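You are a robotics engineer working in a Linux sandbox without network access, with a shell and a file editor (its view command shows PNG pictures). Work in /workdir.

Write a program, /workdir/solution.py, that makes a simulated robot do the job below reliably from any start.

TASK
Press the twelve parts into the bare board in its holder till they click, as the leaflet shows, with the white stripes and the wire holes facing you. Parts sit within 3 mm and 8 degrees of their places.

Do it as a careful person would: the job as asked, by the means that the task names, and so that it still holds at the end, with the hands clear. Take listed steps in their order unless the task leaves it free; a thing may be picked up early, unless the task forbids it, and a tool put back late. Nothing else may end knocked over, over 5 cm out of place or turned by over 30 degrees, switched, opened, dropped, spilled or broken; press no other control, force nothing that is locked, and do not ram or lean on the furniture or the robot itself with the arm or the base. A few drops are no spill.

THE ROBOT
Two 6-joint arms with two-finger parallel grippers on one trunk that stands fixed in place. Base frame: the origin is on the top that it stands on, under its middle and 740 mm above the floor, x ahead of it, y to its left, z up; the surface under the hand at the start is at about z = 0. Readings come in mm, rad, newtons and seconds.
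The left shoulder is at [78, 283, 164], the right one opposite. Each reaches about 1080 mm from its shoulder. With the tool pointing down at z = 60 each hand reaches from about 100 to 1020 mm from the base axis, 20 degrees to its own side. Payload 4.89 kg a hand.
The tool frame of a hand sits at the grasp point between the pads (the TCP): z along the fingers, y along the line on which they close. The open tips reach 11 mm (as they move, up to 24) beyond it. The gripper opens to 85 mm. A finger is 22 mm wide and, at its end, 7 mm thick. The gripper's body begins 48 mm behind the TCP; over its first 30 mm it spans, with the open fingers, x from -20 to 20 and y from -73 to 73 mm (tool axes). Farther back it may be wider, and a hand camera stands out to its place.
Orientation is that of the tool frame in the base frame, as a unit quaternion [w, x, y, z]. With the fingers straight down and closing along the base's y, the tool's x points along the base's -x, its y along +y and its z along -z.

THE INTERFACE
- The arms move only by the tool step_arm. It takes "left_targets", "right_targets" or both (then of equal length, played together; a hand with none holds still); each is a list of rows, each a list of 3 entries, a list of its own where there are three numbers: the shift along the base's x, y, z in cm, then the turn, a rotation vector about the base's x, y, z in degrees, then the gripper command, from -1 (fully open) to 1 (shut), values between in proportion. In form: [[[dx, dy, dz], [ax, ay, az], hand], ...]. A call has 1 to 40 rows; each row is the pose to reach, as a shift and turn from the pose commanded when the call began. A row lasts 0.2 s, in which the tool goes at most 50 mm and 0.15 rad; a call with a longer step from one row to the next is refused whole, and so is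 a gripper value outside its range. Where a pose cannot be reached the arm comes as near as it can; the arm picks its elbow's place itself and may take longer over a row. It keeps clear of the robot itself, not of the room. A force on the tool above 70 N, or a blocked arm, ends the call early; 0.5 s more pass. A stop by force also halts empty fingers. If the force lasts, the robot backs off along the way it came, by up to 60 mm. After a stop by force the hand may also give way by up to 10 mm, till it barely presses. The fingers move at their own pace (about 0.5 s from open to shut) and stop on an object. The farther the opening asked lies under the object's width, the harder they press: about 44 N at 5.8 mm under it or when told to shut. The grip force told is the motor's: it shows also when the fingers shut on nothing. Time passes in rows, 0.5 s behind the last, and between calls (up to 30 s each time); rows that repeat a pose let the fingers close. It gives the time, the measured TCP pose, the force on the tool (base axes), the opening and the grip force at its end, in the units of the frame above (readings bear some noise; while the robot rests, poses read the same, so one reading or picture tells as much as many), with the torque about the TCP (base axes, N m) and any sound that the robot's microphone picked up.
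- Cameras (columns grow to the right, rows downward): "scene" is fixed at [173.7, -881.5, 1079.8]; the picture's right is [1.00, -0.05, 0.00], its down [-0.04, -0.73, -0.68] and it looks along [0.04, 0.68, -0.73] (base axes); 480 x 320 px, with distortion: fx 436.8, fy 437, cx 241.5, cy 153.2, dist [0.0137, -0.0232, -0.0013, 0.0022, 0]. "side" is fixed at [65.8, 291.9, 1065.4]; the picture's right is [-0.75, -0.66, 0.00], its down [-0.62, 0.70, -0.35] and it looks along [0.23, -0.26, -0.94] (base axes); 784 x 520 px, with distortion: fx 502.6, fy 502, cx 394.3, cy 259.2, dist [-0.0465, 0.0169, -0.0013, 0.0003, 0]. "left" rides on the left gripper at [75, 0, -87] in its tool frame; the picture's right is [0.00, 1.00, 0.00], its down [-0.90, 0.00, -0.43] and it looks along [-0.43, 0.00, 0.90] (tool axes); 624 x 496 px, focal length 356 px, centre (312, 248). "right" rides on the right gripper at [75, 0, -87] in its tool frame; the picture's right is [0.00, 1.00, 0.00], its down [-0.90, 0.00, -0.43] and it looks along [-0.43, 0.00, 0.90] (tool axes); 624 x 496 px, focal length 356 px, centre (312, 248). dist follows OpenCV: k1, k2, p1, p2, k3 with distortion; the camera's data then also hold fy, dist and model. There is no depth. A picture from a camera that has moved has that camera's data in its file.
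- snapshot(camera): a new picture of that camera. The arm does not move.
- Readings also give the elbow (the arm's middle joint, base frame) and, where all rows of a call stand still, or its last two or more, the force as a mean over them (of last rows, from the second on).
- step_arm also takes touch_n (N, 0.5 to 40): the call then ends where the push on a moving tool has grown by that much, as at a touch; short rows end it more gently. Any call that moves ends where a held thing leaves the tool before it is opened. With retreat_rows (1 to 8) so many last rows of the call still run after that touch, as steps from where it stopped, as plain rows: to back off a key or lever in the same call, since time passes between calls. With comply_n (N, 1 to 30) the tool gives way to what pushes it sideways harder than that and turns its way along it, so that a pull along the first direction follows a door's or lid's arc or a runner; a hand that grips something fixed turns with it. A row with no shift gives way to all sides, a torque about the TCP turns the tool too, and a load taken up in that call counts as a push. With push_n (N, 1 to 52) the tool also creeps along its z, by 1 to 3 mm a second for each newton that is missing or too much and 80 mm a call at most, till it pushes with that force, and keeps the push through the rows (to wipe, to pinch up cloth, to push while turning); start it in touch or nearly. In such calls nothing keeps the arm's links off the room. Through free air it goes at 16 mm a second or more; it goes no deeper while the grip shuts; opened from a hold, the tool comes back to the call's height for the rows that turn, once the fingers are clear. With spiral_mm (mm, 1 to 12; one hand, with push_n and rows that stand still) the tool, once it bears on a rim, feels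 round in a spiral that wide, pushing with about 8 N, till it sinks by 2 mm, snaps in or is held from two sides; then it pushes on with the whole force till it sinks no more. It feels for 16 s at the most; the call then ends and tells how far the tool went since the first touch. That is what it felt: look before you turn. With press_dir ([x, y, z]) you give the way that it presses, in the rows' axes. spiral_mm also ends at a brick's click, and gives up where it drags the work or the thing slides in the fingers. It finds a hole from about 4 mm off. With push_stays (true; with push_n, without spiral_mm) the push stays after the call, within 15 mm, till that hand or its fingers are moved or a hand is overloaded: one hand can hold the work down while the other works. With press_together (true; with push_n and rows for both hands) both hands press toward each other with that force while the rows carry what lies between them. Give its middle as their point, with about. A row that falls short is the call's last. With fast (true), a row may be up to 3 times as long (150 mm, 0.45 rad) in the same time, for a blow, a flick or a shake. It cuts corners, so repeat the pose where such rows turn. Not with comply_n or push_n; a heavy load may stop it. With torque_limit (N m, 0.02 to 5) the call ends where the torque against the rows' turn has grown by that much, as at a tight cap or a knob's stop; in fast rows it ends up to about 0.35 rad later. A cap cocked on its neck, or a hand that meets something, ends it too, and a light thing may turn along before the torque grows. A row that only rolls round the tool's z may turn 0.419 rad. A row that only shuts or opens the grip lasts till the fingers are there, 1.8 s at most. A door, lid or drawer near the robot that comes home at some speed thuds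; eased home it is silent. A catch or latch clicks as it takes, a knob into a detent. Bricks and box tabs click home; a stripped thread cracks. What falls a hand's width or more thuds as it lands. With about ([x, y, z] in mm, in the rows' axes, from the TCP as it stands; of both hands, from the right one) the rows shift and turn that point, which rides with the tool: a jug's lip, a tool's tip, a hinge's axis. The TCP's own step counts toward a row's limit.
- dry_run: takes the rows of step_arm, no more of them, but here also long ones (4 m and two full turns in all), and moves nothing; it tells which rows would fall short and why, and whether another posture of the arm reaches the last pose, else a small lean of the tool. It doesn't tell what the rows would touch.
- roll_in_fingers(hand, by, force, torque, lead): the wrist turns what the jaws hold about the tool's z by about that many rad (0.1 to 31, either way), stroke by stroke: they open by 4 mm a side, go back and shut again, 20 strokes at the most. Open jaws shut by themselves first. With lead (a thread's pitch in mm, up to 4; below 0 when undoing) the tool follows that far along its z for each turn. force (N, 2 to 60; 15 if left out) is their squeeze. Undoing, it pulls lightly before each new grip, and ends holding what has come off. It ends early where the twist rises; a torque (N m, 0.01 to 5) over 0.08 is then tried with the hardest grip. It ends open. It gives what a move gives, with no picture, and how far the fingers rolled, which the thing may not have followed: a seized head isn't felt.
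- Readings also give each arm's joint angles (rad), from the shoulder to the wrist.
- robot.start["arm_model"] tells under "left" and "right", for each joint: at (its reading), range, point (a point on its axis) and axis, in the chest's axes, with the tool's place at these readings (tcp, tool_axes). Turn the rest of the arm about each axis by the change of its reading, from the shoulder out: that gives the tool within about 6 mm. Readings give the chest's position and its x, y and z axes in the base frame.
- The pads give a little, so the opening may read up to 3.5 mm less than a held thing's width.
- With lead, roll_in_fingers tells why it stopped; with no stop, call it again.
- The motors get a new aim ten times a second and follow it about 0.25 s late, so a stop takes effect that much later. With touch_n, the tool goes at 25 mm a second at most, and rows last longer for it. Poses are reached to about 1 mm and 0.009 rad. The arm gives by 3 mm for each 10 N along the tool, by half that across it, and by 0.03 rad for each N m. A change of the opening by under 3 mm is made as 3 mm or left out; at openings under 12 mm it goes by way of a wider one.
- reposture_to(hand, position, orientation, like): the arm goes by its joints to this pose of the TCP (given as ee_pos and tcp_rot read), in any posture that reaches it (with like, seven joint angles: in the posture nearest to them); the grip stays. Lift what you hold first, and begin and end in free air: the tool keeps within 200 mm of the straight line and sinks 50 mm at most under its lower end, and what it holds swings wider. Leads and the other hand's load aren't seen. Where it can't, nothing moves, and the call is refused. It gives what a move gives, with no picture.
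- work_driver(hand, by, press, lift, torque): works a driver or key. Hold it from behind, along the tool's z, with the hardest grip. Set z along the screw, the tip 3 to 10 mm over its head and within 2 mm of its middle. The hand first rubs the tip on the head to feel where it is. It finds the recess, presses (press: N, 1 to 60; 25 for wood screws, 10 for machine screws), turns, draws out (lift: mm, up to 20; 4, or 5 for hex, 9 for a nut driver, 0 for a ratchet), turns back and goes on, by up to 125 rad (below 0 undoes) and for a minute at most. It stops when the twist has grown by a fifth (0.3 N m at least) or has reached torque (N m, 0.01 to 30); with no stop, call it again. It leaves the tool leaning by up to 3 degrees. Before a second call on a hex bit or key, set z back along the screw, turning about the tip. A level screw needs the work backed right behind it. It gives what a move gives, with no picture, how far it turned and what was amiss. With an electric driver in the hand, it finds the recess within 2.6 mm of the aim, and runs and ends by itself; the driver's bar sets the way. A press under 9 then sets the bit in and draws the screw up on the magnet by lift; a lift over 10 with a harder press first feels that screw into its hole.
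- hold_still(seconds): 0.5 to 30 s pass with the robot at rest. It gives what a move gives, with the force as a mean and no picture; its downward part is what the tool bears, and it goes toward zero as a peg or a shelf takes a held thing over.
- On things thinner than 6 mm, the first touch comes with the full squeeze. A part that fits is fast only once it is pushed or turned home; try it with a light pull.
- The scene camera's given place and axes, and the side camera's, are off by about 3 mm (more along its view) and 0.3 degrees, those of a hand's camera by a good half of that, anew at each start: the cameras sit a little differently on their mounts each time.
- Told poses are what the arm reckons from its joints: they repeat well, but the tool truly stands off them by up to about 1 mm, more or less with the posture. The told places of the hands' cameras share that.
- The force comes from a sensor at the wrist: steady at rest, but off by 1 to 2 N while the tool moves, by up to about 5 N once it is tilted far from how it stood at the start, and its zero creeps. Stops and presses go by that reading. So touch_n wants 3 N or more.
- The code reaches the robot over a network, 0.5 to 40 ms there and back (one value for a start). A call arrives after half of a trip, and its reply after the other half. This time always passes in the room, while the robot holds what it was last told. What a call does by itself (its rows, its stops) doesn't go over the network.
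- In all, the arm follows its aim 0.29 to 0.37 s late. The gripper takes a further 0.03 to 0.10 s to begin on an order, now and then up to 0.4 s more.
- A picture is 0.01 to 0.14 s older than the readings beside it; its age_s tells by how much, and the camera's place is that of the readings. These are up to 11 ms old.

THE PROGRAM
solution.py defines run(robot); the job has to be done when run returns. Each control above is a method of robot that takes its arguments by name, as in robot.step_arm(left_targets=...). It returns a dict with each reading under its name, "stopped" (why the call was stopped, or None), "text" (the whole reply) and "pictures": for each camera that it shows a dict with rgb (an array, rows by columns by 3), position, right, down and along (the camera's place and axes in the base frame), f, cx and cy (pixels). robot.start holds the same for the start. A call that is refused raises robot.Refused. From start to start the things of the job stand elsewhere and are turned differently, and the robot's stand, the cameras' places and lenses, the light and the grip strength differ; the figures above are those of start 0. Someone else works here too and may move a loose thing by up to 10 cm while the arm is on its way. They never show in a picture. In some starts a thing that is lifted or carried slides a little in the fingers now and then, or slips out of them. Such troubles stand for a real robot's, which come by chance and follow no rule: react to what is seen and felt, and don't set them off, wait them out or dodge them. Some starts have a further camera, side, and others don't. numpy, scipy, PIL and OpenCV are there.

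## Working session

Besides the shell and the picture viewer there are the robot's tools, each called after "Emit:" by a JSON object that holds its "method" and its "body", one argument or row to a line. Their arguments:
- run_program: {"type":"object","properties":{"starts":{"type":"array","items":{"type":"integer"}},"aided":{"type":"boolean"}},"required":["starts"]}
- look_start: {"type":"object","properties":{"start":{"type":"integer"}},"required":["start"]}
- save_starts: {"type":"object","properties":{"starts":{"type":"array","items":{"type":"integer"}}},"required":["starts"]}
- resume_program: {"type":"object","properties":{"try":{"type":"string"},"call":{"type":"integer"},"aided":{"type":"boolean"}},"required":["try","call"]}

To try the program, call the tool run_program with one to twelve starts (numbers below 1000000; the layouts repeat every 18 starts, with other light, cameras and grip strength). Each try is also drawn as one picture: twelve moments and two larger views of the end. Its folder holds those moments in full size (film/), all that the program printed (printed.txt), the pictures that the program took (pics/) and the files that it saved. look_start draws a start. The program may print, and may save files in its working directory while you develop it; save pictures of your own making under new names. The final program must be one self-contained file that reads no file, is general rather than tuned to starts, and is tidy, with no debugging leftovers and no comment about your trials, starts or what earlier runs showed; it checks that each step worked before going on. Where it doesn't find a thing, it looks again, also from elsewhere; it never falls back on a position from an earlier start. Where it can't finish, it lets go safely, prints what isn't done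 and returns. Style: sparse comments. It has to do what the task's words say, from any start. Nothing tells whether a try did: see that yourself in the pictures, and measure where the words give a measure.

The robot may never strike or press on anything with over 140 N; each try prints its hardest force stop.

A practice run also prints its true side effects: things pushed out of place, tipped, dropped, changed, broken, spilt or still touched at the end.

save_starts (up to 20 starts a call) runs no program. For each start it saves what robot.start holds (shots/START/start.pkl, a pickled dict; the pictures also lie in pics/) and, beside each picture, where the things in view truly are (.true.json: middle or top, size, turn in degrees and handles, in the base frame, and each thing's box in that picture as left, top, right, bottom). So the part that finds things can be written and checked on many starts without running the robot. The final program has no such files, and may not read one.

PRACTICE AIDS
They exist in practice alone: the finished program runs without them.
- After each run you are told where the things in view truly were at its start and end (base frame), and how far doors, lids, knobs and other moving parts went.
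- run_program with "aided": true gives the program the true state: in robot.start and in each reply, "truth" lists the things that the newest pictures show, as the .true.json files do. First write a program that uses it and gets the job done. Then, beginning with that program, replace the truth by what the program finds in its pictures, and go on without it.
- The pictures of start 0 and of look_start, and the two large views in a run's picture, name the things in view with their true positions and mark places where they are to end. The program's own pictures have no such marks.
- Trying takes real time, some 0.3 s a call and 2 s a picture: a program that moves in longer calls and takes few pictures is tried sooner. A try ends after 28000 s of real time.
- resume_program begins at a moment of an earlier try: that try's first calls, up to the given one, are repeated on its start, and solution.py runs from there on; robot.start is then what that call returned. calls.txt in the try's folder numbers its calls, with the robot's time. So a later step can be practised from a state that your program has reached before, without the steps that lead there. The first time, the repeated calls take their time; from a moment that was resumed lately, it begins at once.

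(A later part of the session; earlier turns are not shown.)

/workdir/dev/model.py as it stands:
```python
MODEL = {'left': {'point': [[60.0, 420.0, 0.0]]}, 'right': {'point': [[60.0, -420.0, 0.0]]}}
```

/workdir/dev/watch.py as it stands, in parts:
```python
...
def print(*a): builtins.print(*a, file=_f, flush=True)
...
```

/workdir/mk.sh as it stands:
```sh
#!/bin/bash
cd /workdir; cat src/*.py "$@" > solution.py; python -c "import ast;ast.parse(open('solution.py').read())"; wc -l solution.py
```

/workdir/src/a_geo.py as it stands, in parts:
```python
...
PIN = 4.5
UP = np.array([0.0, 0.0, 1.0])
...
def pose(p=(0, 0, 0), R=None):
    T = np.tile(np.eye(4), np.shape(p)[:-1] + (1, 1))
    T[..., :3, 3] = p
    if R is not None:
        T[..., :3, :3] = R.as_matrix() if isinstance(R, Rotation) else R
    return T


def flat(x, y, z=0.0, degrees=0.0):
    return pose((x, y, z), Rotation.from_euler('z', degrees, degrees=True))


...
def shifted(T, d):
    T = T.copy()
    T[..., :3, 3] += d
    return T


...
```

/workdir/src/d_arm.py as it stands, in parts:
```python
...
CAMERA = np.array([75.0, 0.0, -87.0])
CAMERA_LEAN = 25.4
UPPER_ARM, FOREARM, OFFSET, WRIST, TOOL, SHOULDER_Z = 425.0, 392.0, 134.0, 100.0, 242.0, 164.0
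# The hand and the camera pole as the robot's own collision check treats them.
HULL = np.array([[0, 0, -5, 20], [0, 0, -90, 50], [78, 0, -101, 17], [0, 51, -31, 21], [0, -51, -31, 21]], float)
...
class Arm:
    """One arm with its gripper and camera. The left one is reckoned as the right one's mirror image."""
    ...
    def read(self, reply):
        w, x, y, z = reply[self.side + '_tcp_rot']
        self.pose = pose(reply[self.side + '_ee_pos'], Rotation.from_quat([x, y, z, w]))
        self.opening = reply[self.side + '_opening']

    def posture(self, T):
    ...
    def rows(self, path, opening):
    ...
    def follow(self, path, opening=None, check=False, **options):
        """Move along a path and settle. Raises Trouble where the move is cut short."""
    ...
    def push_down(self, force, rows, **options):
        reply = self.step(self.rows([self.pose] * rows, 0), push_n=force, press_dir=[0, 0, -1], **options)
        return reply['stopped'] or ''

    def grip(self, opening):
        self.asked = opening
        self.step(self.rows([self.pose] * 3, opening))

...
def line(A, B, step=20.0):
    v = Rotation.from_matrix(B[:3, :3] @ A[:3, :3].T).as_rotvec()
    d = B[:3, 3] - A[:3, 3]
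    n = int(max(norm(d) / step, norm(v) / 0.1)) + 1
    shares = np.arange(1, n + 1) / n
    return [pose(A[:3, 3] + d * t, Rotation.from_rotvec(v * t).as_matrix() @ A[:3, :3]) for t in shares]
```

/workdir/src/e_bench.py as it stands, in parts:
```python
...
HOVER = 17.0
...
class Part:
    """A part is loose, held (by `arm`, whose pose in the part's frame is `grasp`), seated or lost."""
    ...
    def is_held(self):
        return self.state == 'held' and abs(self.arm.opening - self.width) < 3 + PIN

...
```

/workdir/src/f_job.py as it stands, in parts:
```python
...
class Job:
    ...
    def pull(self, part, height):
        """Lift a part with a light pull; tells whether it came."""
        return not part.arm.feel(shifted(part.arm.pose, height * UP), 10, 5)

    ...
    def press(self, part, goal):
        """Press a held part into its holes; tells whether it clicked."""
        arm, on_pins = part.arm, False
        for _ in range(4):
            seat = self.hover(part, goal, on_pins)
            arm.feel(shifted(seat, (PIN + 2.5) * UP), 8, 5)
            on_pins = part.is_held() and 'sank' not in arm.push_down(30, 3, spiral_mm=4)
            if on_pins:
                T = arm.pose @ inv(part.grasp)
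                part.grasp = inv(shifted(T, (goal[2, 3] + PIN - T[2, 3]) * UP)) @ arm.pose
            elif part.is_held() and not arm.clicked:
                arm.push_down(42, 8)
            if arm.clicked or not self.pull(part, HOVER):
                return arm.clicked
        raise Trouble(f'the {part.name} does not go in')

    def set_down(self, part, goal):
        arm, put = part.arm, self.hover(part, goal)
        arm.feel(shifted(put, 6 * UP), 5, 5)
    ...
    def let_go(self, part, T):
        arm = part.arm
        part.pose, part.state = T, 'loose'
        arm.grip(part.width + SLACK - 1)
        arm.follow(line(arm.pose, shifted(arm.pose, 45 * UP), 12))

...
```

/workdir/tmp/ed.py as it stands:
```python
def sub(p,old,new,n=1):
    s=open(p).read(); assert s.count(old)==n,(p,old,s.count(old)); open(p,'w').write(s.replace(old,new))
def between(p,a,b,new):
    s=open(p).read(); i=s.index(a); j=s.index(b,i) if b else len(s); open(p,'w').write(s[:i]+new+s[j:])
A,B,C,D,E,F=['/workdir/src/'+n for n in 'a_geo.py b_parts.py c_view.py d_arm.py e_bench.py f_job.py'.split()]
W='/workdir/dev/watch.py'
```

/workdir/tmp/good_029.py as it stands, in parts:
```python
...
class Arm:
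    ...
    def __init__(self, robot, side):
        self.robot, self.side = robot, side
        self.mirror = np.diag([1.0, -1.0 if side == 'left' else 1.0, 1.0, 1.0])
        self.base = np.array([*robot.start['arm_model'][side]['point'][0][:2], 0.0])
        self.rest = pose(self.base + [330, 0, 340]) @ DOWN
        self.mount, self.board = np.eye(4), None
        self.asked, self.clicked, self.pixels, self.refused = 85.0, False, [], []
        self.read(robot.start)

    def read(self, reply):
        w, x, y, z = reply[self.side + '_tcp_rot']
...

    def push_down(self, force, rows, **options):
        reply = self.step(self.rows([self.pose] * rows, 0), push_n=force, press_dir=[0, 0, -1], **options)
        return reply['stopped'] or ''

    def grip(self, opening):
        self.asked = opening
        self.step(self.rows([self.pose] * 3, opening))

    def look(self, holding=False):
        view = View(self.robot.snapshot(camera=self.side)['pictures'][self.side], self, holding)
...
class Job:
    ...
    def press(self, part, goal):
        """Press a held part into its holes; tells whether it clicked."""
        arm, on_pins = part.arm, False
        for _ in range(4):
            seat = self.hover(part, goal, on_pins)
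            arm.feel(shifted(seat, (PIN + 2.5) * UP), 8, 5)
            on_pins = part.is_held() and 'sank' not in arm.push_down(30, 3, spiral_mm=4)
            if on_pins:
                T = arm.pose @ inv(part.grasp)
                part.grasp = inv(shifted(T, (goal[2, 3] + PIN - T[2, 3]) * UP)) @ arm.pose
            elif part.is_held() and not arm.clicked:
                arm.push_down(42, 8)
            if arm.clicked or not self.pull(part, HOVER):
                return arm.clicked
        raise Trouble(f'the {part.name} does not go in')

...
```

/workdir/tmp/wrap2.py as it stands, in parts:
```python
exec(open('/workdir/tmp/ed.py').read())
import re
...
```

View /workdir/tmp/m203.png

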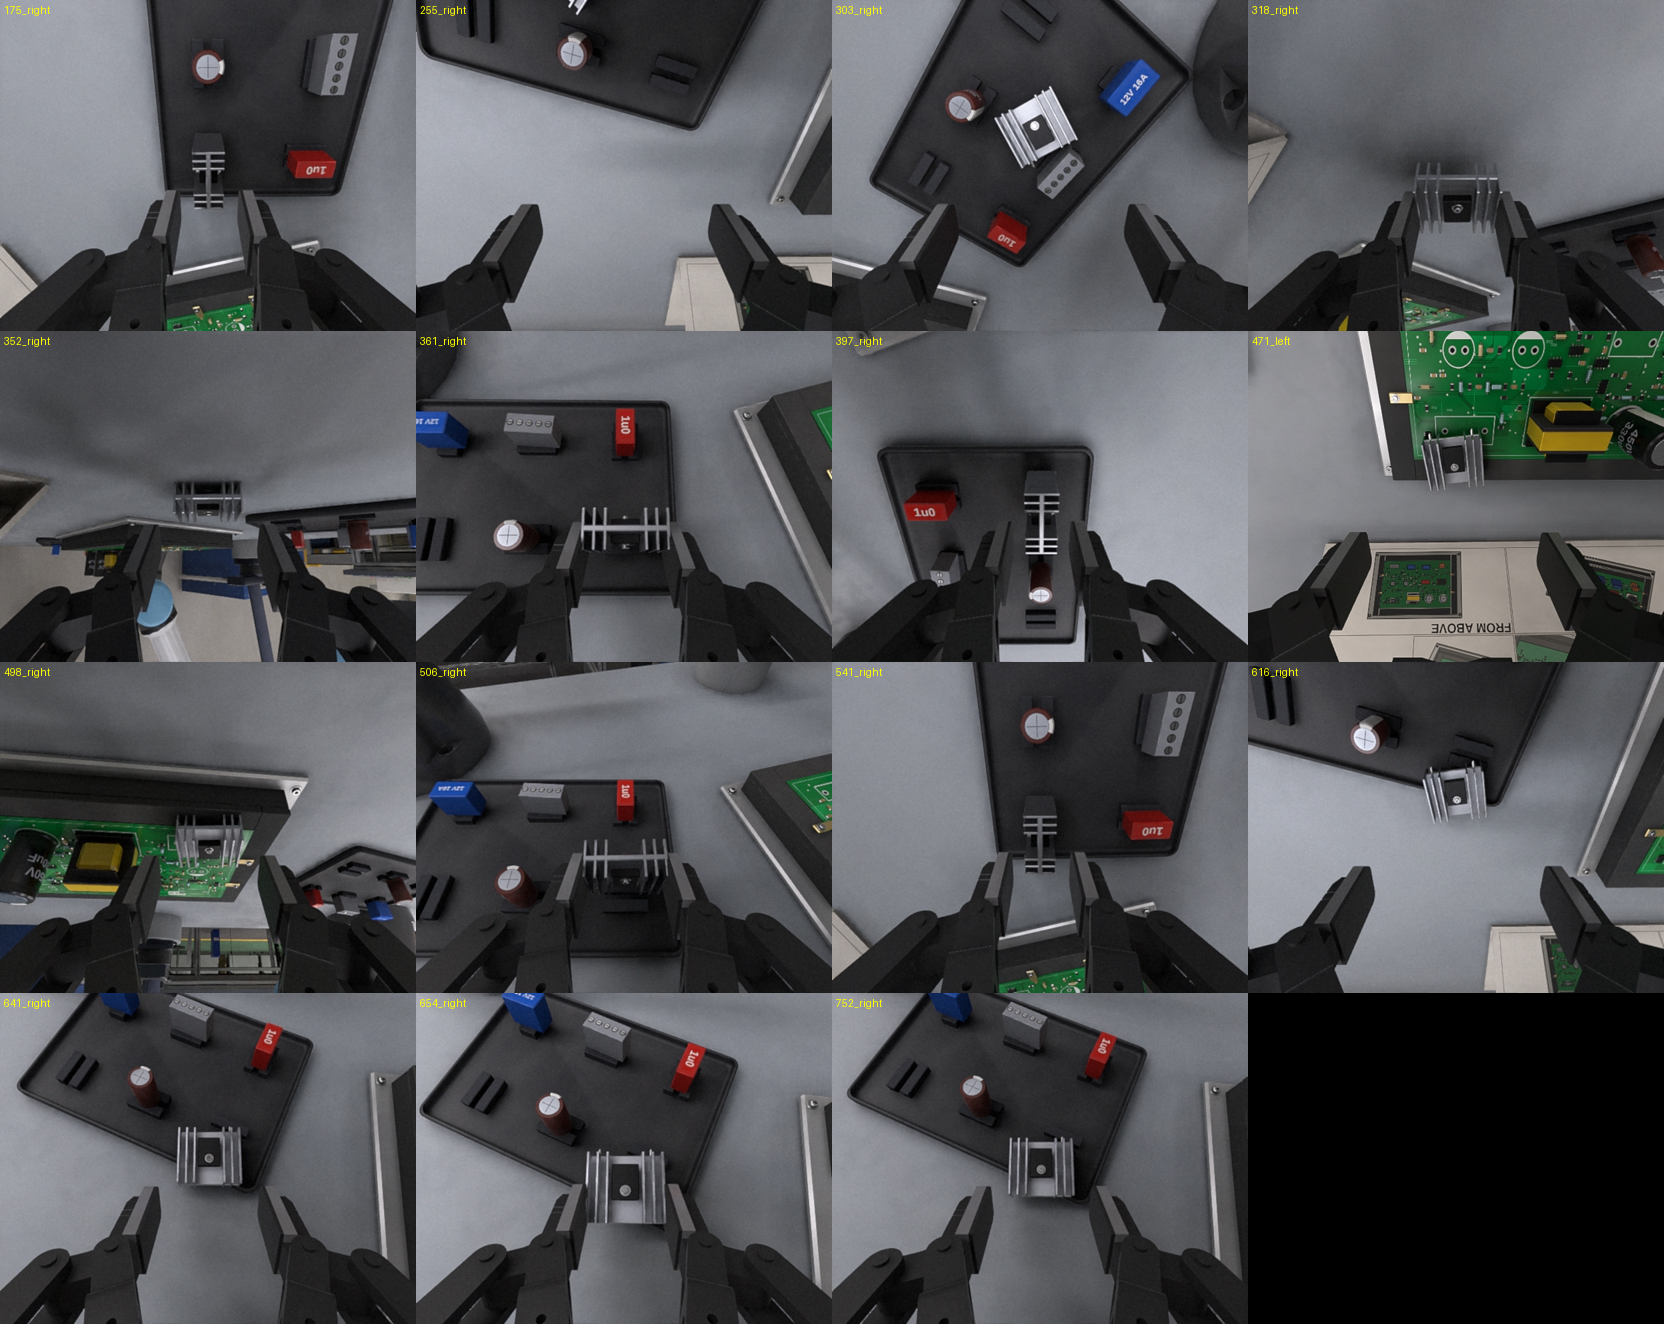

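```bash
cd /workdir && python - <<'EOF'
import glob,re,collections
tot=collections.Counter(); slip=collections.Counter(); where=[]
for f in sorted(glob.glob('runs/*/dev.txt')+glob.glob('runs/*/printed.txt')):
    cur=None
    for l in open(f):
        m=re.match(r'== (.*?) (left|right) w (\d+)',l)
        if m: cur=(m[1],m[3]); tot[cur]+=1
        elif 'left the tool' in l and l.lstrip().startswith('!!') and cur:
            slip[cur]+=1; where.append((f.split('/')[1],cur,l.strip()[:60]))
for k in sorted(tot): print(k,tot[k],slip[k])
for w in where: print(w)
EOF
grep -l "left the tool" runs/*/printed.txt runs/*/dev.txt 2>/dev/null | tr '\n' ' '
```

```text
('black capacitor', '27') 116 1
('blue relay', '16') 50 0
('blue relay', '28') 3 0
('blue relay', '29') 50 0
('brown capacitor', '18') 111 3
('brown capacitor', '32') 3 0
('copper choke', '15') 49 0
('copper choke', '30') 2 0
('copper choke', '31') 2 0
('grey terminal block', '14') 27 0
('grey terminal block', '33') 5 0
('grey terminal block', '34') 12 0
('heat sink', '20') 47 0
('heat sink', '42') 7 0
('orange terminal block', '14') 19 0
('orange terminal block', '20') 30 0
('red film capacitor', '13') 57 1
('red film capacitor', '25') 1 0
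('red film capacitor', '27') 12 0
('yellow transformer', '34') 66 1
('yellow transformer', '40') 1 0
('yellow transformer', '42') 4 0
('014_start30', ('yellow transformer', '34'), "!! 123 241 ['stopped in row 5 (left hand): the held thing le")
('016_start34', ('red film capacitor', '13'), "!! 103 195 ['stopped in row 25 (right hand): the held thing ")
('018_start33', ('black capacitor', '27'), "!! 91 172 ['stopped in row 5 (left hand): the held thing lef")
('018_start33', ('brown capacitor', '18'), "!! 423 852 ['stopped in row 23 (right hand): the held thing ")
('019_start30', ('brown capacitor', '18'), "!! 240 1072 ['heard: thud', 'stopped in row 10 (left hand): ")
('020_start59', ('brown capacitor', '18'), "!! 202 395 ['stopped in row 23 (right hand): the held thing ")
runs/004_start8/printed.txt runs/029_start203/printed.txt runs/029_start205/printed.txt runs/014_start30/dev.txt runs/016_start34/dev.txt runs/018_start33/dev.txt runs/019_start30/dev.txt runs/020_start59/dev.txt 
```

```bash
cd /workdir && cat > solution.py <<'EOF'
def run(robot):
    def show(r):
        print(' | '.join(l for l in r['text'].split('\n') if l.startswith(('right_ee', 'right_wrist_f', 'right_finger', 'right_open', 'stopped', 'heard'))))
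    show(robot.start)
    r = robot.snapshot(camera='right')
    print([t for t in r['truth'] if t['name'] == 'heat sink'])
    show(robot.hold_still(seconds=3))
    r = robot.snapshot(camera='right')
    print([t for t in r['truth'] if t['name'] == 'heat sink'])
EOF
```

```text
(no output)
```

Emit:
{"method": "resume_program", "body": {
  "try": "029_start203",
  "call": 150,
  "aided": true
}}

```text
start 203: the program ran to its end; ended at 287 s after 3 calls; force stops 0; side effects: supply heat sink is still touched; picture: runs/035_start203/film.png
truly, at the start (base frame, mm): black capacitor middle [355.0, 395.0, 31.0], turned -75.0 degrees; black capacitor middle [245.0, -378.0, 31.0], turned 164.0 degrees; yellow transformer middle [389.0, 264.0, 27.0], turned 15.0 degrees; heat sink middle [283.0, -248.0, 28.0], turned -106.0 degrees; copper choke middle [315.0, 244.0, 26.0], turned -75.0 degrees; red film capacitor middle [211.0, -226.0, 19.0], turned -16.0 degrees; brown capacitor middle [298.0, 310.0, 23.0], turned 15.0 degrees; brown capacitor middle [264.0, -313.0, 23.0], turned -106.0 degrees; blue relay middle [372.0, 329.0, 21.0], turned -75.0 degrees; blue relay middle [172.0, -357.0, 21.0], turned -106.0 degrees; orange terminal block middle [281.0, 376.0, 20.0], turned -75.0 degrees; grey terminal block middle [191.0, -292.0, 20.0], turned -106.0 degrees; left parts tray middle [335.0, 320.0, 6.0], turned -75.0 degrees; leaflet middle [599.0, -3.0, 133.0], turned -89.0 degrees
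truly, at the end (base frame, mm): black capacitor middle [358.0, 110.0, 50.0], turned -90.0 degrees; black capacitor middle [358.0, 64.0, 50.0], turned -90.0 degrees; yellow transformer middle [356.0, 12.0, 46.0], turned -90.0 degrees; heat sink middle [283.0, -248.0, 38.0], turned -106.0 degrees; copper choke middle [315.0, 244.0, 26.0], turned -75.0 degrees; red film capacitor middle [211.0, -226.0, 19.0], turned -16.0 degrees; brown capacitor middle [298.0, 310.0, 23.0], turned 15.0 degrees; brown capacitor middle [264.0, -313.0, 23.0], turned -106.0 degrees; blue relay middle [372.0, 329.0, 21.0], turned -75.0 degrees; blue relay middle [172.0, -357.0, 21.0], turned -106.0 degrees; orange terminal block middle [281.0, 376.0, 20.0], turned -75.0 degrees; grey terminal block middle [191.0, -292.0, 20.0], turned -106.0 degrees; right parts tray middle [228.0, -302.0, 6.0], turned -106.0 degrees; left parts tray middle [335.0, 320.0, 6.0], turned -75.0 degrees; leaflet middle [599.0, -3.0, 133.0], turned -89.0 degrees
right_ee_pos: [282.8, -247.7, 69.2] | right_wrist_force: [-0.3, 0.2, -1.1] | right_opening: 20.0 | right_finger_force: 35.8
[{'name': 'heat sink', 'centre': [283.0, -248.0, 38.0], 'size': [42.0, 20.0, 42.0], 'yaw': -106.0, 'tilt': 0, 'foot_top_z': [17.0, 59.0]}]
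right_ee_pos: [282.8, -247.7, 69.2] | right_wrist_force: [-0.2, 0.3, -1.4] | right_opening: 20.0 | right_finger_force: 35.8
[{'name': 'heat sink', 'centre': [283.0, -248.0, 38.0], 'size': [42.0, 20.0, 42.0], 'yaw': -106.0, 'tilt': 0, 'foot_top_z': [17.0, 59.0]}]
```

```bash
cd /workdir && cp tmp/good_029.py solution.py; cat runs/035_start203/printed.txt; ls runs/035_start203/pics | tail -4; sed -n '696,712p' runs/029_start203/calls.txt | tr '\n' ';'
```

```text
right_ee_pos: [282.8, -247.7, 69.2] | right_wrist_force: [-0.3, 0.2, -1.1] | right_opening: 20.0 | right_finger_force: 35.8
[{'name': 'heat sink', 'centre': [283.0, -248.0, 38.0], 'size': [42.0, 20.0, 42.0], 'yaw': -106.0, 'tilt': 0, 'foot_top_z': [17.0, 59.0]}]
right_ee_pos: [282.8, -247.7, 69.2] | right_wrist_force: [-0.2, 0.3, -1.4] | right_opening: 20.0 | right_finger_force: 35.8
[{'name': 'heat sink', 'centre': [283.0, -248.0, 38.0], 'size': [42.0, 20.0, 42.0], 'yaw': -106.0, 'tilt': 0, 'foot_top_z': [17.0, 59.0]}]
181_right.json
181_right.png
183_right.json
183_right.png
696 1349.9 s snapshot;697 1352.6 s step_arm;698 1354.0 s step_arm;699 1355.6 s step_arm;700 1355.6 s dry_run;701 1359.4 s step_arm;702 1359.4 s dry_run;703 1363.2 s step_arm;704 1363.2 s snapshot;705 1364.5 s step_arm;706 1366.1 s step_arm;707 1367.8 s step_arm;708 1369.2 s step_arm;709 1371.0 s step_arm;710 1371.1 s dry_run;711 1375.0 s step_arm;712 1375.1 s dry_run;
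```

```bash
cd /workdir && cat > tmp/e_press.py <<'EOF'
exec(open('/workdir/tmp/ed.py').read())
sub(D,"""        self.opening = reply[self.side + '_opening']
""","""        self.opening, self.force = reply[self.side + '_opening'], np.array(reply[self.side + '_wrist_force'])
""")
sub(D,"""    def grip(self, opening):
""","""    def ease(self, idle):
        \"\"\"Give way to the force on the tool, which reads `idle` in free air.\"\"\"
        self.step(self.rows([shifted(self.pose, GIVE * (self.force - idle))] * 3, self.asked))

    def grip(self, opening):
""")
sub(D,"""CAMERA_LEAN = 25.4
""","""CAMERA_LEAN = 25.4
GIVE = 0.3  # mm for each newton
""")
sub(F,"""            seat = self.hover(part, goal, on_pins)
            arm.feel(shifted(seat, (PIN + 2.5) * UP), 8, 5)
            on_pins = part.is_held() and 'sank' not in arm.push_down(30, 3, spiral_mm=4)
""","""            seat, idle = self.hover(part, goal, on_pins), arm.force
            arm.feel(shifted(seat, (PIN + 2.5) * UP), 8, 5)
            sank = 'sank' in arm.push_down(30, 3, spiral_mm=4)
            caught = norm((arm.force - idle)[:2]) > 7  # pins that are in their holes resist the spiral
            on_pins = part.is_held() and not (sank or caught)
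""")
sub(F,"""            elif part.is_held() and not arm.clicked:
                arm.push_down(42, 8)
            if arm.clicked or not self.pull(part, HOVER):
                return arm.clicked
""","""            elif part.is_held() and not arm.clicked:
                arm.ease(idle)
                arm.push_down(42, 8)
            if not arm.clicked:
                arm.ease(idle)
            if arm.clicked or not self.pull(part, HOVER):
                return arm.clicked
""")
EOF
python tmp/e_press.py; cat dev/model.py | cut -c1-150
cat > tmp/probe_press.py <<'EOF'


OFFSETS = []
def run(robot):
    robot.start = dict(robot.start, arm_model=MODEL)
    job = Job(robot); arm = job.arms[1]; arm.asked = 0
    step = arm.step
    def loud(rows, **o):
        r = step(rows, **o)
        print(o, ' | '.join(l[:70] for l in r['text'].split('\n') if l.startswith(('right_ee', 'right_wrist_f', 'stopped', 'heard', 'the right'))))
        return r
    arm.step = loud
    goal = flat(358, 64, 30, -90)
    part = Part('black capacitor', goal); part.arm, part.width, part.state = arm, 27, 'held'
    start = arm.pose
    part.grasp = inv(shifted(goal, 6.3 * UP)) @ start
    todo = list(OFFSETS)
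    first = [not todo]
    feel = arm.feel
    def hover(part, goal, known):
        print('-- hover', known, (arm.pose @ inv(part.grasp))[:3, 3].round(1))
        if first[0]:
            first[0] = False
            arm.feel = lambda *a: setattr(arm, 'feel', feel)
            return start
        put = shifted(goal @ part.grasp, todo.pop(0) if todo else 0)
        arm.follow(line(arm.pose, shifted(put, max(arm.pose[2, 3] - put[2, 3], PIN + 5) * UP), 8))
        return put
    job.hover = hover
    print('press', job.press(part, goal))
    job.let_go(part, goal)
EOF
./mk.sh dev/model.py tmp/probe_press.py
```

```text
MODEL = {'left': {'point': [[60.0, 420.0, 0.0]]}, 'right': {'point': [[60.0, -420.0, 0.0]]}}
1518 solution.py
```

Emit:
{"method": "resume_program", "body": {
  "try": "029_start202",
  "call": 114,
  "aided": false
}}

```text
start 202: the program crashed; ended at 243 s after 5 calls; force stops 0; side effects: none; picture: runs/036_start202/film.png
truly, at the start (base frame, mm): black capacitor middle [362.0, 409.0, 31.0], turned -104.0 degrees; black capacitor middle [340.0, -367.0, 31.0], turned -158.0 degrees; yellow transformer middle [330.0, 277.0, 27.0], turned -14.0 degrees; heat sink middle [289.0, -241.0, 28.0], turned -68.0 degrees; copper choke middle [256.0, 296.0, 26.0], turned -104.0 degrees; red film capacitor middle [219.0, -270.0, 19.0], turned 22.0 degrees; brown capacitor middle [272.0, 362.0, 23.0], turned -14.0 degrees; brown capacitor middle [315.0, -304.0, 23.0], turned -68.0 degrees; blue relay middle [346.0, 343.0, 21.0], turned -104.0 degrees; blue relay middle [270.0, -396.0, 21.0], turned -68.0 degrees; orange terminal block middle [289.0, 428.0, 20.0], turned -104.0 degrees; grey terminal block middle [244.0,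 -333.0, 20.0], turned -68.0 degrees; leaflet middle [560.0, 71.0, 133.0], turned -97.0 degrees; right parts tray middle [280.0, -318.0, 6.0], turned -68.0 degrees; left parts tray middle [309.0, 352.0, 6.0], turned -104.0 degrees
truly, at the end (base frame, mm): black capacitor middle [358.0, 110.0, 50.0], turned -90.0 degrees; black capacitor middle [358.0, 64.0, 50.0], turned -90.0 degrees; yellow transformer middle [330.0, 277.0, 27.0], turned -14.0 degrees; heat sink middle [289.0, -241.0, 28.0], turned -68.0 degrees; copper choke middle [256.0, 296.0, 26.0], turned -104.0 degrees; red film capacitor middle [219.0, -270.0, 19.0], turned 22.0 degrees; brown capacitor middle [272.0, 362.0, 23.0], turned -14.0 degrees; brown capacitor middle [315.0, -304.0, 23.0], turned -68.0 degrees; blue relay middle [346.0, 343.0, 21.0], turned -104.0 degrees; blue relay middle [270.0, -396.0, 21.0], turned -68.0 degrees; orange terminal block middle [289.0, 428.0, 20.0], turned -104.0 degrees; grey terminal block middle [244.0, -333.0, 20.0], turned -68.0 degrees; leaflet middle [560.0, 71.0, 133.0], turned -97.0 degrees; left parts tray middle [309.0, 352.0, 6.0], turned -104.0 degrees; right parts tray middle [280.0, -318.0, 6.0], turned -68.0 degrees
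-- hover False [358.   64.   36.3]
{'push_n': 30, 'press_dir': [0, 0, -1], 'spiral_mm': 4} right_ee_pos: [359.4, 66.9, 77.9] | right_wrist_force: [-12.5, -8.4, 11.0] | the right tool went since the first touch: [1.1, 2.7, -0.4]
{} right_ee_pos: [358.6, 66.0, 78.5] | right_wrist_force: [-3.0, -1.5, 1.2]
{'push_n': 42, 'press_dir': [0, 0, -1]} right_ee_pos: [357.7, 65.7, 71.1] | right_wrist_force: [-12.0, -8.9, 35.6] | heard: snap
press True
{} right_ee_pos: [357.6, 65.4, 71.1] | right_wrist_force: [0.0, 0.4, 0.2]
{} right_ee_pos: [359.4, 66.6, 102.2] | right_wrist_force: [-0.3, 0.6, -1.0]
Traceback (most recent call last):
  File "solution.py", line 1518, in run
    job.let_go(part, goal)
    ~~~~~~~~~~^^^^^^^^^^^^
  File "solution.py", line 1391, in let_go
    arm.follow(line(arm.pose, shifted(arm.pose, 45 * UP), 12))
    ~~~~~~~~~~^^^^^^^^^^^^^^^^^^^^^^^^^^^^^^^^^^^^^^^^^^^^^^^^
  File "solution.py", line 796, in follow
    raise Trouble(f'the {self.side} hand did not reach its pose')
<run_path>.Trouble: the right hand did not reach its pose
```

```bash
cd /workdir && cat runs/036_start202/printed.txt; sed -i 's/^OFFSETS = \[\]/OFFSETS = [np.array([7, 0, 0]), np.array([0, -5.5, 0])]/' tmp/probe_press.py; ./mk.sh dev/model.py tmp/probe_press.py
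```

```text
-- hover False [358.   64.   36.3]
{'push_n': 30, 'press_dir': [0, 0, -1], 'spiral_mm': 4} right_ee_pos: [359.4, 66.9, 77.9] | right_wrist_force: [-12.5, -8.4, 11.0] | the right tool went since the first touch: [1.1, 2.7, -0.4]
{} right_ee_pos: [358.6, 66.0, 78.5] | right_wrist_force: [-3.0, -1.5, 1.2]
{'push_n': 42, 'press_dir': [0, 0, -1]} right_ee_pos: [357.7, 65.7, 71.1] | right_wrist_force: [-12.0, -8.9, 35.6] | heard: snap
press True
{} right_ee_pos: [357.6, 65.4, 71.1] | right_wrist_force: [0.0, 0.4, 0.2]
{} right_ee_pos: [359.4, 66.6, 102.2] | right_wrist_force: [-0.3, 0.6, -1.0]
Traceback (most recent call last):
  File "solution.py", line 1518, in run
    job.let_go(part, goal)
    ~~~~~~~~~~^^^^^^^^^^^^
  File "solution.py", line 1391, in let_go
    arm.follow(line(arm.pose, shifted(arm.pose, 45 * UP), 12))
    ~~~~~~~~~~^^^^^^^^^^^^^^^^^^^^^^^^^^^^^^^^^^^^^^^^^^^^^^^^
  File "solution.py", line 796, in follow
    raise Trouble(f'the {self.side} hand did not reach its pose')
<run_path>.Trouble: the right hand did not reach its pose
1518 solution.py
```

Emit:
{"method": "resume_program", "body": {
  "try": "029_start202",
  "call": 114,
  "aided": false
}}

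```text
start 202: the program crashed; ended at 316 s after 22 calls; force stops 0; side effects: supply bulk is still touched; picture: runs/037_start202/film.png
truly, at the start (base frame, mm): black capacitor middle [362.0, 409.0, 31.0], turned -104.0 degrees; black capacitor middle [340.0, -367.0, 31.0], turned -158.0 degrees; yellow transformer middle [330.0, 277.0, 27.0], turned -14.0 degrees; heat sink middle [289.0, -241.0, 28.0], turned -68.0 degrees; copper choke middle [256.0, 296.0, 26.0], turned -104.0 degrees; red film capacitor middle [219.0, -270.0, 19.0], turned 22.0 degrees; brown capacitor middle [272.0, 362.0, 23.0], turned -14.0 degrees; brown capacitor middle [315.0, -304.0, 23.0], turned -68.0 degrees; blue relay middle [346.0, 343.0, 21.0], turned -104.0 degrees; blue relay middle [270.0, -396.0, 21.0], turned -68.0 degrees; orange terminal block middle [289.0, 428.0, 20.0], turned -104.0 degrees; grey terminal block middle [244.0, -333.0, 20.0], turned -68.0 degrees; leaflet middle [560.0, 71.0, 133.0], turned -97.0 degrees; right parts tray middle [280.0, -318.0, 6.0], turned -68.0 degrees; left parts tray middle [309.0, 352.0, 6.0], turned -104.0 degrees
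truly, at the end (base frame, mm): black capacitor middle [358.0, 110.0, 50.0], turned -90.0 degrees; black capacitor middle [356.0, 59.0, 71.0], turned -91.0 degrees; yellow transformer middle [330.0, 277.0, 27.0], turned -14.0 degrees; heat sink middle [289.0, -241.0, 28.0], turned -68.0 degrees; copper choke middle [256.0, 296.0, 26.0], turned -104.0 degrees; red film capacitor middle [219.0, -270.0, 19.0], turned 22.0 degrees; brown capacitor middle [272.0, 362.0, 23.0], turned -14.0 degrees; brown capacitor middle [315.0, -304.0, 23.0], turned -68.0 degrees; blue relay middle [346.0, 343.0, 21.0], turned -104.0 degrees; orange terminal block middle [289.0, 428.0, 20.0], turned -104.0 degrees; grey terminal block middle [244.0, -333.0, 20.0], turned -68.0 degrees; leaflet middle [560.0, 71.0, 133.0], turned -97.0 degrees; left parts tray middle [309.0, 352.0, 6.0], turned -104.0 degrees; right parts tray middle [280.0, -318.0, 6.0], turned -68.0 degrees
.6, 63.4, 98.3] | right_wrist_force: [-0.2, 0.7, -1.0]
-- hover True [365.9  63.4  51.3]
{} right_ee_pos: [358.3, 58.8, 98.5] | right_wrist_force: [0.2, 0.4, -0.7]
{'touch_n': 8} right_ee_pos: [357.8, 58.5, 84.6] | right_wrist_force: [0.1, 0.0, -0.3]
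{'push_n': 30, 'press_dir': [0, 0, -1], 'spiral_mm': 4} right_ee_pos: [355.8, 64.8, 79.1] | right_wrist_force: [0.3, 0.9, 2.7] | the right tool went since the first touch: [-1.9, 6.3, -2.5] | stopped in row 3 (right hand): it sank and bears again, or is held fro
{} right_ee_pos: [355.7, 64.6, 79.8] | right_wrist_force: [0.1, 0.3, -0.6]
{'push_n': 42, 'press_dir': [0, 0, -1]} right_ee_pos: [356.1, 64.5, 73.9] | right_wrist_force: [-6.7, -8.7, 36.6]
{} right_ee_pos: [355.3, 63.8, 74.3] | right_wrist_force: [3.3, 1.7, 7.2]
{'touch_n': 10} right_ee_pos: [353.3, 62.1, 87.4] | right_wrist_force: [0.0, 0.1, -0.7]
-- hover False [352.7  57.5  40.6]
{} right_ee_pos: [358.1, 64.0, 88.2] | right_wrist_force: [-0.3, 0.1, -0.6]
{'touch_n': 8} right_ee_pos: [358.1, 63.8, 83.2] | right_wrist_force: [-0.1, 0.4, -0.3]
{'push_n': 30, 'press_dir': [0, 0, -1], 'spiral_mm': 4} right_ee_pos: [355.8, 62.8, 74.3] | right_wrist_force: [-0.9, -5.9, 8.9] | the right tool went since the first touch: [-2.6, -1.3, -2.3]
{} right_ee_pos: [355.7, 62.3, 75.0] | right_wrist_force: [0.2, -1.3, -0.4]
{'touch_n': 10} right_ee_pos: [355.5, 62.5, 92.2] | right_wrist_force: [-0.1, 0.6, -0.9]
-- hover True [355.6  60.2  52.4]
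{} right_ee_pos: [358.1, 64.4, 92.2] | right_wrist_force: [-0.3, 0.2, -0.8]
{'touch_n': 8} right_ee_pos: [357.5, 64.4, 76.9] | right_wrist_force: [0.3, 0.4, 0.1]
{'push_n': 30, 'press_dir': [0, 0, -1], 'spiral_mm': 4} right_ee_pos: [355.8, 63.2, 73.9] | right_wrist_force: [-2.7, -4.5, 8.8] | the right tool went since the first touch: [-1.9, -1.2, -2.5]
{} right_ee_pos: [355.8, 62.7, 74.8] | right_wrist_force: [0.2, -1.0, -0.8]
{'touch_n': 10} right_ee_pos: [355.4, 62.6, 92.0] | right_wrist_force: [0.4, 0.2, -0.8]
Traceback (most recent call last):
  File "solution.py", line 1517, in run
    print('press', job.press(part, goal))
                   ~~~~~~~~~^^^^^^^^^^^^
  File "solution.py", line 1377, in press
    raise Trouble(f'the {part.name} does not go in')
<run_path>.Trouble: the black capacitor does not go in
```

```bash
cd /workdir && cat > tmp/e_press2.py <<'EOF'
exec(open('/workdir/tmp/ed.py').read())
between(D,"    def push_down(self","    def grip(self",'''    def push_down(self, force, rows, **options):
        """Push down and ease off again; tells whether the held thing sank in or was caught from the side."""
        reply = self.step(self.rows([self.pose] * rows, 0), push_n=force, press_dir=[0, 0, -1], **options)
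        load = self.force - self.idle
        if norm(load) > 4:
            self.step(self.rows([shifted(self.pose, GIVE * load)] * 3, 0))
        return 'sank' in (reply['stopped'] or '') or norm(load[:2]) > 7

''')
sub(D,"GIVE = 0.3  # mm for each newton","GIVE = 0.36  # mm that the arm and the pads yield to each newton")
sub(D,"""        self.read(robot.start)
""","""        self.read(robot.start)
        self.idle = self.force
""")
sub(D,"""hand did not reach its pose')
""","""hand did not reach its pose')
        self.idle = self.force
""")
between(F,"            seat, idle = self.hover","            if on_pins:","""            seat = self.hover(part, goal, on_pins)
            arm.feel(shifted(seat, (PIN + 2.5) * UP), 8, 5)
            on_pins = part.is_held() and not arm.push_down(30, 3, spiral_mm=4)
""")
sub(F,"""                arm.ease(idle)
                arm.push_down(42, 8)
            if not arm.clicked:
                arm.ease(idle)
""","""                arm.push_down(42, 8)
""")
EOF
python tmp/e_press2.py; ./mk.sh; diff tmp/good_029.py solution.py; sed -n 80,140p dev/watch.py; cat dev/aid.py; cat tmp/show.sh
```

```text
1483 solution.py
638a639
> GIVE = 0.36  # mm that the arm and the pads yield to each newton
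687a689
>         self.idle = self.force
692c694
<         self.opening = reply[self.side + '_opening']
---
>         self.opening, self.force = reply[self.side + '_opening'], np.array(reply[self.side + '_wrist_force'])
795a798
>         self.idle = self.force
804a808
>         """Push down and ease off again; tells whether the held thing sank in or was caught from the side."""
806c810,813
<         return reply['stopped'] or ''
---
>         load = self.force - self.idle
>         if norm(load) > 4:
>             self.step(self.rows([shifted(self.pose, GIVE * load)] * 3, 0))
>         return 'sank' in (reply['stopped'] or '') or norm(load[:2]) > 7
1359c1366
<             on_pins = part.is_held() and 'sank' not in arm.push_down(30, 3, spiral_mm=4)
---
>             on_pins = part.is_held() and not arm.push_down(30, 3, spiral_mm=4)
        return part, plan
    def take(s, part, slack):
        try: s.tagged('pre', super().take, part, slack, name=part.name, guess=part.pose)
        finally: print('   pre', s.last(), s.err(part), 'open', part.arm.opening)
    def measure_grasp(s, part, widely):
        s.tagged('hover', super().measure_grasp, part, widely, name=part.name, guess=part.arm.pose @ inv(part.grasp))
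        print('   hover', s.last(), s.err(part, part.arm.pose @ inv(part.grasp)))
    def press(s, part, goal):
        n = s.spy.n; r = super().press(part, goal); print('   press', 'SNAP' if part.arm.clicked else 'NOSNAP', s.spy.n - n, ((part.arm.pose @ inv(part.grasp))[:3, 3] - goal[:3, 3]).round(1)); return r
    def sits(s, part):
        r = s.tagged('after', super().sits, part, name=part.name, guess=part.pose); print('   seat', r, s.last(), s.err(part)); return r
    def carry(s, part, goal):
        arm = part.arm
        if s.rng.random() < DROP and s.drops < 4 and tilt(part.pose) < .1 and not hasattr(s, part.name) and part.name.split()[0] in ('brown', 'blue', 'orange', 'grey', 'red'):
            s.drops += 1; setattr(s, part.name, 1); path = s.bench.route(arm, arm.pose, shifted(goal @ part.grasp, HOVER * UP), part.width, part)
            tray = min(s.bench.trays, key=lambda T: norm(T[:3, 3] - part.middle)); d = unit((tray[:3, 3] - part.middle) * [1, 1, 0]) * 30 + np.r_[s.rng.normal(size=2) * 12, 0]; up = shifted(arm.pose, 38 * UP); arm.follow(line(arm.pose, up) + line(up, shifted(up, d))); print('   INJECT drop at', arm.pose[:3, 3]); arm.grip(part.width + 12); arm.grip(0); raise Trouble('dropped')
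        super().carry(part, goal)
_run = run
def run(robot):
    spy = Spy(robot)
    try: _run(spy); print('END', spy.time, 'cpu', time.process_time())
    except Exception: print(traceback.format_exc()); raise
    finally: pickle.dump(dict(log=spy.log, cal={a.side: (a.board, a.mount) for a in spy.job.arms}), open('log.pkl', 'wb'))
import pickle, time, json
np.set_printoptions(precision=2, suppress=True, linewidth=170)
def true_pose(t):
    return flat(*t['centre'][:2], RAIL_Z if abs(t['foot_top_z'][0] - 6.5) < 1.1 else t['foot_top_z'][0] + PIN, t['yaw'])
def fill(bench, truth):
    bench.parts = [Part(t['name'], true_pose(t)) for t in truth if t['name'] in KINDS]
    bench.trays = [flat(*t['centre'][:2], 0, t['yaw']) for t in truth if 'tray' in t['name']]
    bench.leaflet = [flat(*t['centre'][:2], 0, t['yaw']) for t in truth if 'leaflet' in t['name']][0]
def all_truth(s):
    import glob
    out = []
    for f in sorted(glob.glob(f'/workdir/shots/{s}/pics/*.true.json')):
        for t in json.load(open(f))['things']:
            if not any(u['name'] == t['name'] and u['centre'] == t['centre'] for u in out): out.append(t)
    return out
TRAYS = {0:((231,337,7),(320,-293,-9)),1:((189,224,18),(257,-375,-11)),2:((289,309,-24),(249,-324,-13)),3:((303,353,17),(269,-291,25)),4:((309,353,-14),(279,-319,22)),5:((335,320,15),(228,-302,-16)),6:((260,417,-2),(149,-216,-1)),7:((327,413,5),(220,-207,30)),8:((303,324,25),(325,-279,12)),9:((218,246,6),(322,-406,-4)),10:((354,455,-9),(178,-201,10)),11:((221,152,4),(246,-516,17)),12:((242,331,23),(204,-277,-2)),13:((324,416,5),(192,-201,-29)),14:((358,461,1),(274,-186,-23)),15:((261,357,-5),(327,-316,-4)),16:((254,407,13),(206,-250,8)),17:((298,416,14),(165,-193,-16))}
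BOARDS = [(310,20),(310,-80),(260,-30),(310,20),(310,20),(310,20),(260,70),(310,120),(310,20),(310,-80),(310,120),(310,-180),(310,20),(310,120),(310,120),(310,20),(210,70),(310,120)]
GRID = [{'black': (-68, 38, 0), 'blue': (0, 38, 0), 'yellow': (68, 38, 90), 'orange': (-68, -38, 0), 'brown': (0, -38, 90), 'copper': (68, -38, 0)},
        {'heat': (-68, 38, 0), 'brown': (0, 38, 0), 'black': (68, 38, -90), 'red': (-68, -38, 90), 'grey': (0, -38, 0), 'blue': (68, -38, 0)}]
FULL = {n.split()[0]: n for n in KINDS}
def layout(bench, s):
    bench.trays = [flat(x, y, 0, a - 90) for x, y, a in TRAYS[s]]
    bench.parts = [Part(FULL[k], T @ flat(g[0], g[1], RAIL_Z, g[2])) for T, G in zip(bench.trays, GRID) for k, g in G.items()]
    bench.board = flat(*BOARDS[s], BOARD_Z, -90)
    bench.leaflet = [flat(*t['centre'][:2], 0, t['yaw']) for t in all_truth(s) if 'leaflet' in t['name']][0]
def park_pose(arm): return pose((400, 1.15 * arm.base[1], 330)) @ DOWN
#!/bin/bash
# compact view of a dev log: only what surrounds trouble
for d in "$@"; do echo "##### $d"; python - "$d" <<'P'
import sys,re
L=open('/workdir/runs/%s/dev.txt'%sys.argv[1]).read().split('\n')
blocks=[[]]
for l in L:
    if l.startswith('=='): blocks.append([])
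    blocks[-1].append(l)
hot=False
for b in blocks:
    t='\n'.join(b)
    odd=any(not re.match(r'(==|   pre|   hover|   press SNAP 4|   seat True|trays|board|stock 12|END|   dry|$)',l) for l in b) or 'DETOUR' in t
    if odd or hot:
        for l in b:
            if l.startswith(('trays','board','   dry','stock 12','   STOCK')) or not l: continue
            l=re.sub(r' +',' ',l); l=re.sub(r'; the commanded pose.*','',l); l=re.sub(r' cpu \d+','',l)
            if l.startswith((' pre',' hover',' seat')): l=re.sub(r' d \[.*?\] a \S+','',l)
            print(l[:150])
    hot=odd and 'seat True' not in t
print(L[-2])
P
done
```

```bash
cd /workdir && cat > dev/miss.py <<'EOF'


Watched = Job
class Job(Watched):
    off = None; deaf = 0
    def hover(s, part, goal, known=False):
        if s.off is not None: goal, s.off = shifted(goal, s.off), None
        return super().hover(part, goal, known)
    def press(s, part, goal):
        u = s.rng.random()
        if u < 0.5:
            a = s.rng.uniform(0, 6.28); s.off = s.rng.uniform(2, 7) * np.array([np.cos(a), np.sin(a), 0]); print('   INJECT offset', s.off.round(1))
        r = super().press(part, goal)
        if u > 0.8 and r:
            print('   INJECT deaf'); return False
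        return r
_push = Arm.push_down
def push_down(s, force, rows, **o):
    n = s.robot.n; r = _push(s, force, rows, **o); print('   push', force, r, 'eased' if s.robot.n - n > 1 else '', (s.force - s.idle).round(1), 'click' if s.clicked else ''); return r
Arm.push_down = push_down
EOF
./mk.sh dev/aid.py dev/watch.py dev/miss.py
```

```text
1631 solution.py
```

Emit:
{"method": "run_program", "body": {
  "starts": [120,122,123,124],
  "aided": true
}}

```text
start 120: the program ran to its end; ended at 2363 s after 1118 calls; force stops 0; side effects: none; picture: runs/038_start120/film.png
truly, at the start (base frame, mm): black capacitor middle [250.0, 408.0, 31.0], turned -67.0 degrees; black capacitor middle [239.0, -347.0, 31.0], turned 178.0 degrees; yellow transformer middle [303.0, 282.0, 27.0], turned 23.0 degrees; heat sink middle [244.0, -211.0, 28.0], turned -92.0 degrees; copper choke middle [233.0, 253.0, 26.0], turned -67.0 degrees; red film capacitor middle [168.0, -208.0, 19.0], turned -2.0 degrees; brown capacitor middle [206.0, 316.0, 23.0], turned 23.0 degrees; brown capacitor middle [242.0, -279.0, 23.0], turned -92.0 degrees; blue relay middle [277.0, 345.0, 21.0], turned -67.0 degrees; blue relay middle [163.0, -344.0, 21.0], turned -92.0 degrees; orange terminal block middle [180.0, 379.0, 20.0], turned -67.0 degrees; grey terminal block middle [166.0, -276.0, 20.0], turned -92.0 degrees; leaflet middle [571.0, -88.0, 133.0], turned -98.0 degrees
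truly, at the end (base frame, mm): black capacitor middle [358.0, 110.0, 50.0], turned -89.0 degrees; black capacitor middle [358.0, 64.0, 50.0], turned -90.0 degrees; yellow transformer middle [356.0, 12.0, 46.0], turned -90.0 degrees; heat sink middle [362.0, -55.0, 47.0], turned -90.0 degrees; copper choke middle [306.0, 104.0, 45.0], turned -90.0 degrees; red film capacitor middle [306.0, 50.0, 38.0], turned -90.0 degrees; brown capacitor middle [310.0, -60.0, 42.0], turned -89.0 degrees; brown capacitor middle [310.0, -16.0, 42.0], turned -90.0 degrees; blue relay middle [258.0, 50.0, 40.0], turned -90.0 degrees; blue relay middle [258.0, -2.0, 40.0], turned -90.0 degrees; orange terminal block middle [254.0, 104.0, 39.0], turned -90.0 degrees; grey terminal block middle [254.0, -60.0, 39.0], turned -90.0 degrees; left parts tray middle [241.0, 330.0, 6.0], turned -67.0 degrees; right parts tray middle [204.0, -278.0, 6.0], turned -92.0 degrees

start 122: the program ran to its end; ended at 16038 s after 7173 calls; force stops 0; side effects: none; picture: runs/038_start122/film.png
truly, at the start (base frame, mm): black capacitor middle [395.0, 529.0, 31.0], turned -89.0 degrees; black capacitor middle [283.0, -263.0, 31.0], turned 157.0 degrees; yellow transformer middle [397.0, 393.0, 27.0], turned 1.0 degrees; heat sink middle [335.0, -137.0, 28.0], turned -113.0 degrees; copper choke middle [321.0, 392.0, 26.0], turned -89.0 degrees; red film capacitor middle [265.0, -108.0, 19.0], turned -23.0 degrees; brown capacitor middle [320.0, 460.0, 23.0], turned 1.0 degrees; brown capacitor middle [309.0, -200.0, 23.0], turned -113.0 degrees; blue relay middle [396.0, 461.0, 21.0], turned -89.0 degrees; blue relay middle [213.0, -233.0, 21.0], turned -113.0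 degrees; orange terminal block middle [319.0, 528.0, 20.0], turned -89.0 degrees; grey terminal block middle [239.0, -171.0, 20.0], turned -113.0 degrees; left parts tray middle [358.0, 460.0, 6.0], turned -89.0 degrees; leaflet middle [582.0, 244.0, 133.0], turned -84.0 degrees; right parts tray middle [274.0, -185.0, 6.0], turned -113.0 degrees
truly, at the end (base frame, mm): black capacitor middle [358.0, 210.0, 50.0], turned -90.0 degrees; black capacitor middle [358.0, 164.0, 50.0], turned -89.0 degrees; yellow transformer middle [356.0, 112.0, 46.0], turned -90.0 degrees; heat sink middle [362.0, 45.0, 47.0], turned -90.0 degrees; copper choke middle [306.0, 204.0, 45.0], turned -90.0 degrees; red film capacitor middle [306.0, 150.0, 38.0], turned 90.0 degrees; brown capacitor middle [394.0, 529.0, 23.0], turned -89.0 degrees; brown capacitor middle [310.0, 84.0, 42.0], turned -90.0 degrees; blue relay middle [395.0, 460.0, 21.0], turned -89.0 degrees; blue relay middle [212.0, -234.0, 21.0], turned -113.0 degrees; orange terminal block middle [318.0, 527.0, 20.0], turned -89.0 degrees; grey terminal block middle [239.0, -171.0, 20.0], turned -113.0 degrees; left parts tray middle [357.0, 459.0, 6.0], turned -89.0 degrees; leaflet middle [582.0, 244.0, 133.0], turned -84.0 degrees; right parts tray middle [274.0, -186.0, 6.0], turned -113.0 degrees

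start 123: the program ran to its end; ended at 3024 s after 1462 calls; force stops 0; side effects: none; picture: runs/038_start123/film.png
truly, at the start (base frame, mm): black capacitor middle [305.0, 421.0, 31.0], turned -95.0 degrees; black capacitor middle [360.0, -387.0, 31.0], turned 176.0 degrees; yellow transformer middle [294.0, 286.0, 27.0], turned -5.0 degrees; heat sink middle [370.0, -251.0, 28.0], turned -94.0 degrees; copper choke middle [218.0, 292.0, 26.0], turned -95.0 degrees; red film capacitor middle [294.0, -245.0, 19.0], turned -4.0 degrees; brown capacitor middle [223.0, 360.0, 23.0], turned -5.0 degrees; brown capacitor middle [365.0, -319.0, 23.0], turned -94.0 degrees; blue relay middle [299.0, 354.0, 21.0], turned -95.0 degrees; blue relay middle [284.0, -381.0, 21.0], turned -94.0 degrees; orange terminal block middle [229.0, 428.0, 20.0], turned -95.0 degrees; grey terminal block middle [289.0, -313.0, 20.0], turned -94.0 degrees; leaflet middle [577.0, -57.0, 133.0], turned -81.0 degrees; right parts tray middle [327.0, -316.0, 6.0], turned -94.0 degrees
truly, at the end (base frame, mm): black capacitor middle [358.0, 110.0, 50.0], turned -90.0 degrees; black capacitor middle [358.0, 64.0, 50.0], turned -89.0 degrees; yellow transformer middle [356.0, 12.0, 46.0], turned -90.0 degrees; heat sink middle [362.0, -55.0, 47.0], turned -89.0 degrees; copper choke middle [306.0, 104.0, 45.0], turned -90.0 degrees; red film capacitor middle [306.0, 50.0, 38.0], turned 90.0 degrees; brown capacitor middle [310.0, -60.0, 42.0], turned -90.0 degrees; brown capacitor middle [310.0, -16.0, 42.0], turned -90.0 degrees; blue relay middle [258.0, -2.0, 40.0], turned -90.0 degrees; blue relay middle [258.0, 50.0, 40.0], turned -90.0 degrees; orange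 terminal block middle [254.0, 104.0, 39.0], turned -90.0 degrees; grey terminal block middle [254.0, -60.0, 39.0], turned -90.0 degrees; right parts tray middle [327.0, -316.0, 6.0], turned -94.0 degrees; left parts tray middle [261.0, 357.0, 6.0], turned -95.0 degrees

start 124: the program ran to its end; ended at 1290 s after 639 calls; force stops 0; side effects: none; picture: runs/038_start124/film.png
truly, at the start (base frame, mm): black capacitor middle [277.0, 481.0, 31.0], turned -77.0 degrees; black capacitor middle [253.0, -313.0, 31.0], turned -172.0 degrees; yellow transformer middle [306.0, 348.0, 27.0], turned 13.0 degrees; heat sink middle [234.0, -178.0, 28.0], turned -82.0 degrees; copper choke middle [232.0, 332.0, 26.0], turned -77.0 degrees; red film capacitor middle [159.0, -188.0, 19.0], turned 8.0 degrees; brown capacitor middle [217.0, 398.0, 23.0], turned 13.0 degrees; brown capacitor middle [244.0, -245.0, 23.0], turned -82.0 degrees; blue relay middle [292.0, 415.0, 21.0], turned -77.0 degrees; blue relay middle [177.0, -323.0, 21.0], turned -82.0 degrees; orange terminal block middle [203.0, 465.0, 20.0], turned -77.0 degrees; grey terminal block middle [168.0, -255.0, 20.0], turned -82.0 degrees; leaflet middle [501.0, 80.0, 133.0], turned -96.0 degrees
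truly, at the end (base frame, mm): black capacitor middle [258.0, 160.0, 50.0], turned -91.0 degrees; black capacitor middle [258.0, 114.0, 50.0], turned -90.0 degrees; yellow transformer middle [256.0, 62.0, 46.0], turned -90.0 degrees; heat sink middle [262.0, -5.0, 47.0], turned -89.0 degrees; copper choke middle [206.0, 154.0, 45.0], turned -90.0 degrees; red film capacitor middle [206.0, 100.0, 38.0], turned -89.0 degrees; brown capacitor middle [210.0, -10.0, 42.0], turned -91.0 degrees; brown capacitor middle [210.0, 34.0, 42.0], turned -90.0 degrees; blue relay middle [158.0, 100.0, 40.0], turned -90.0 degrees; blue relay middle [158.0, 48.0, 40.0], turned -90.0 degrees; orange terminal block middle [154.0, 154.0, 39.0], turned -89.0 degrees; grey terminal block middle [154.0, -10.0, 39.0], turned -90.0 degrees; left parts tray middle [255.0, 406.0, 6.0], turned -77.0 degrees; right parts tray middle [206.0, -250.0, 6.0], turned -82.0 degrees; leaflet middle [501.0, 80.0, 133.0], turned -96.0 degrees
```

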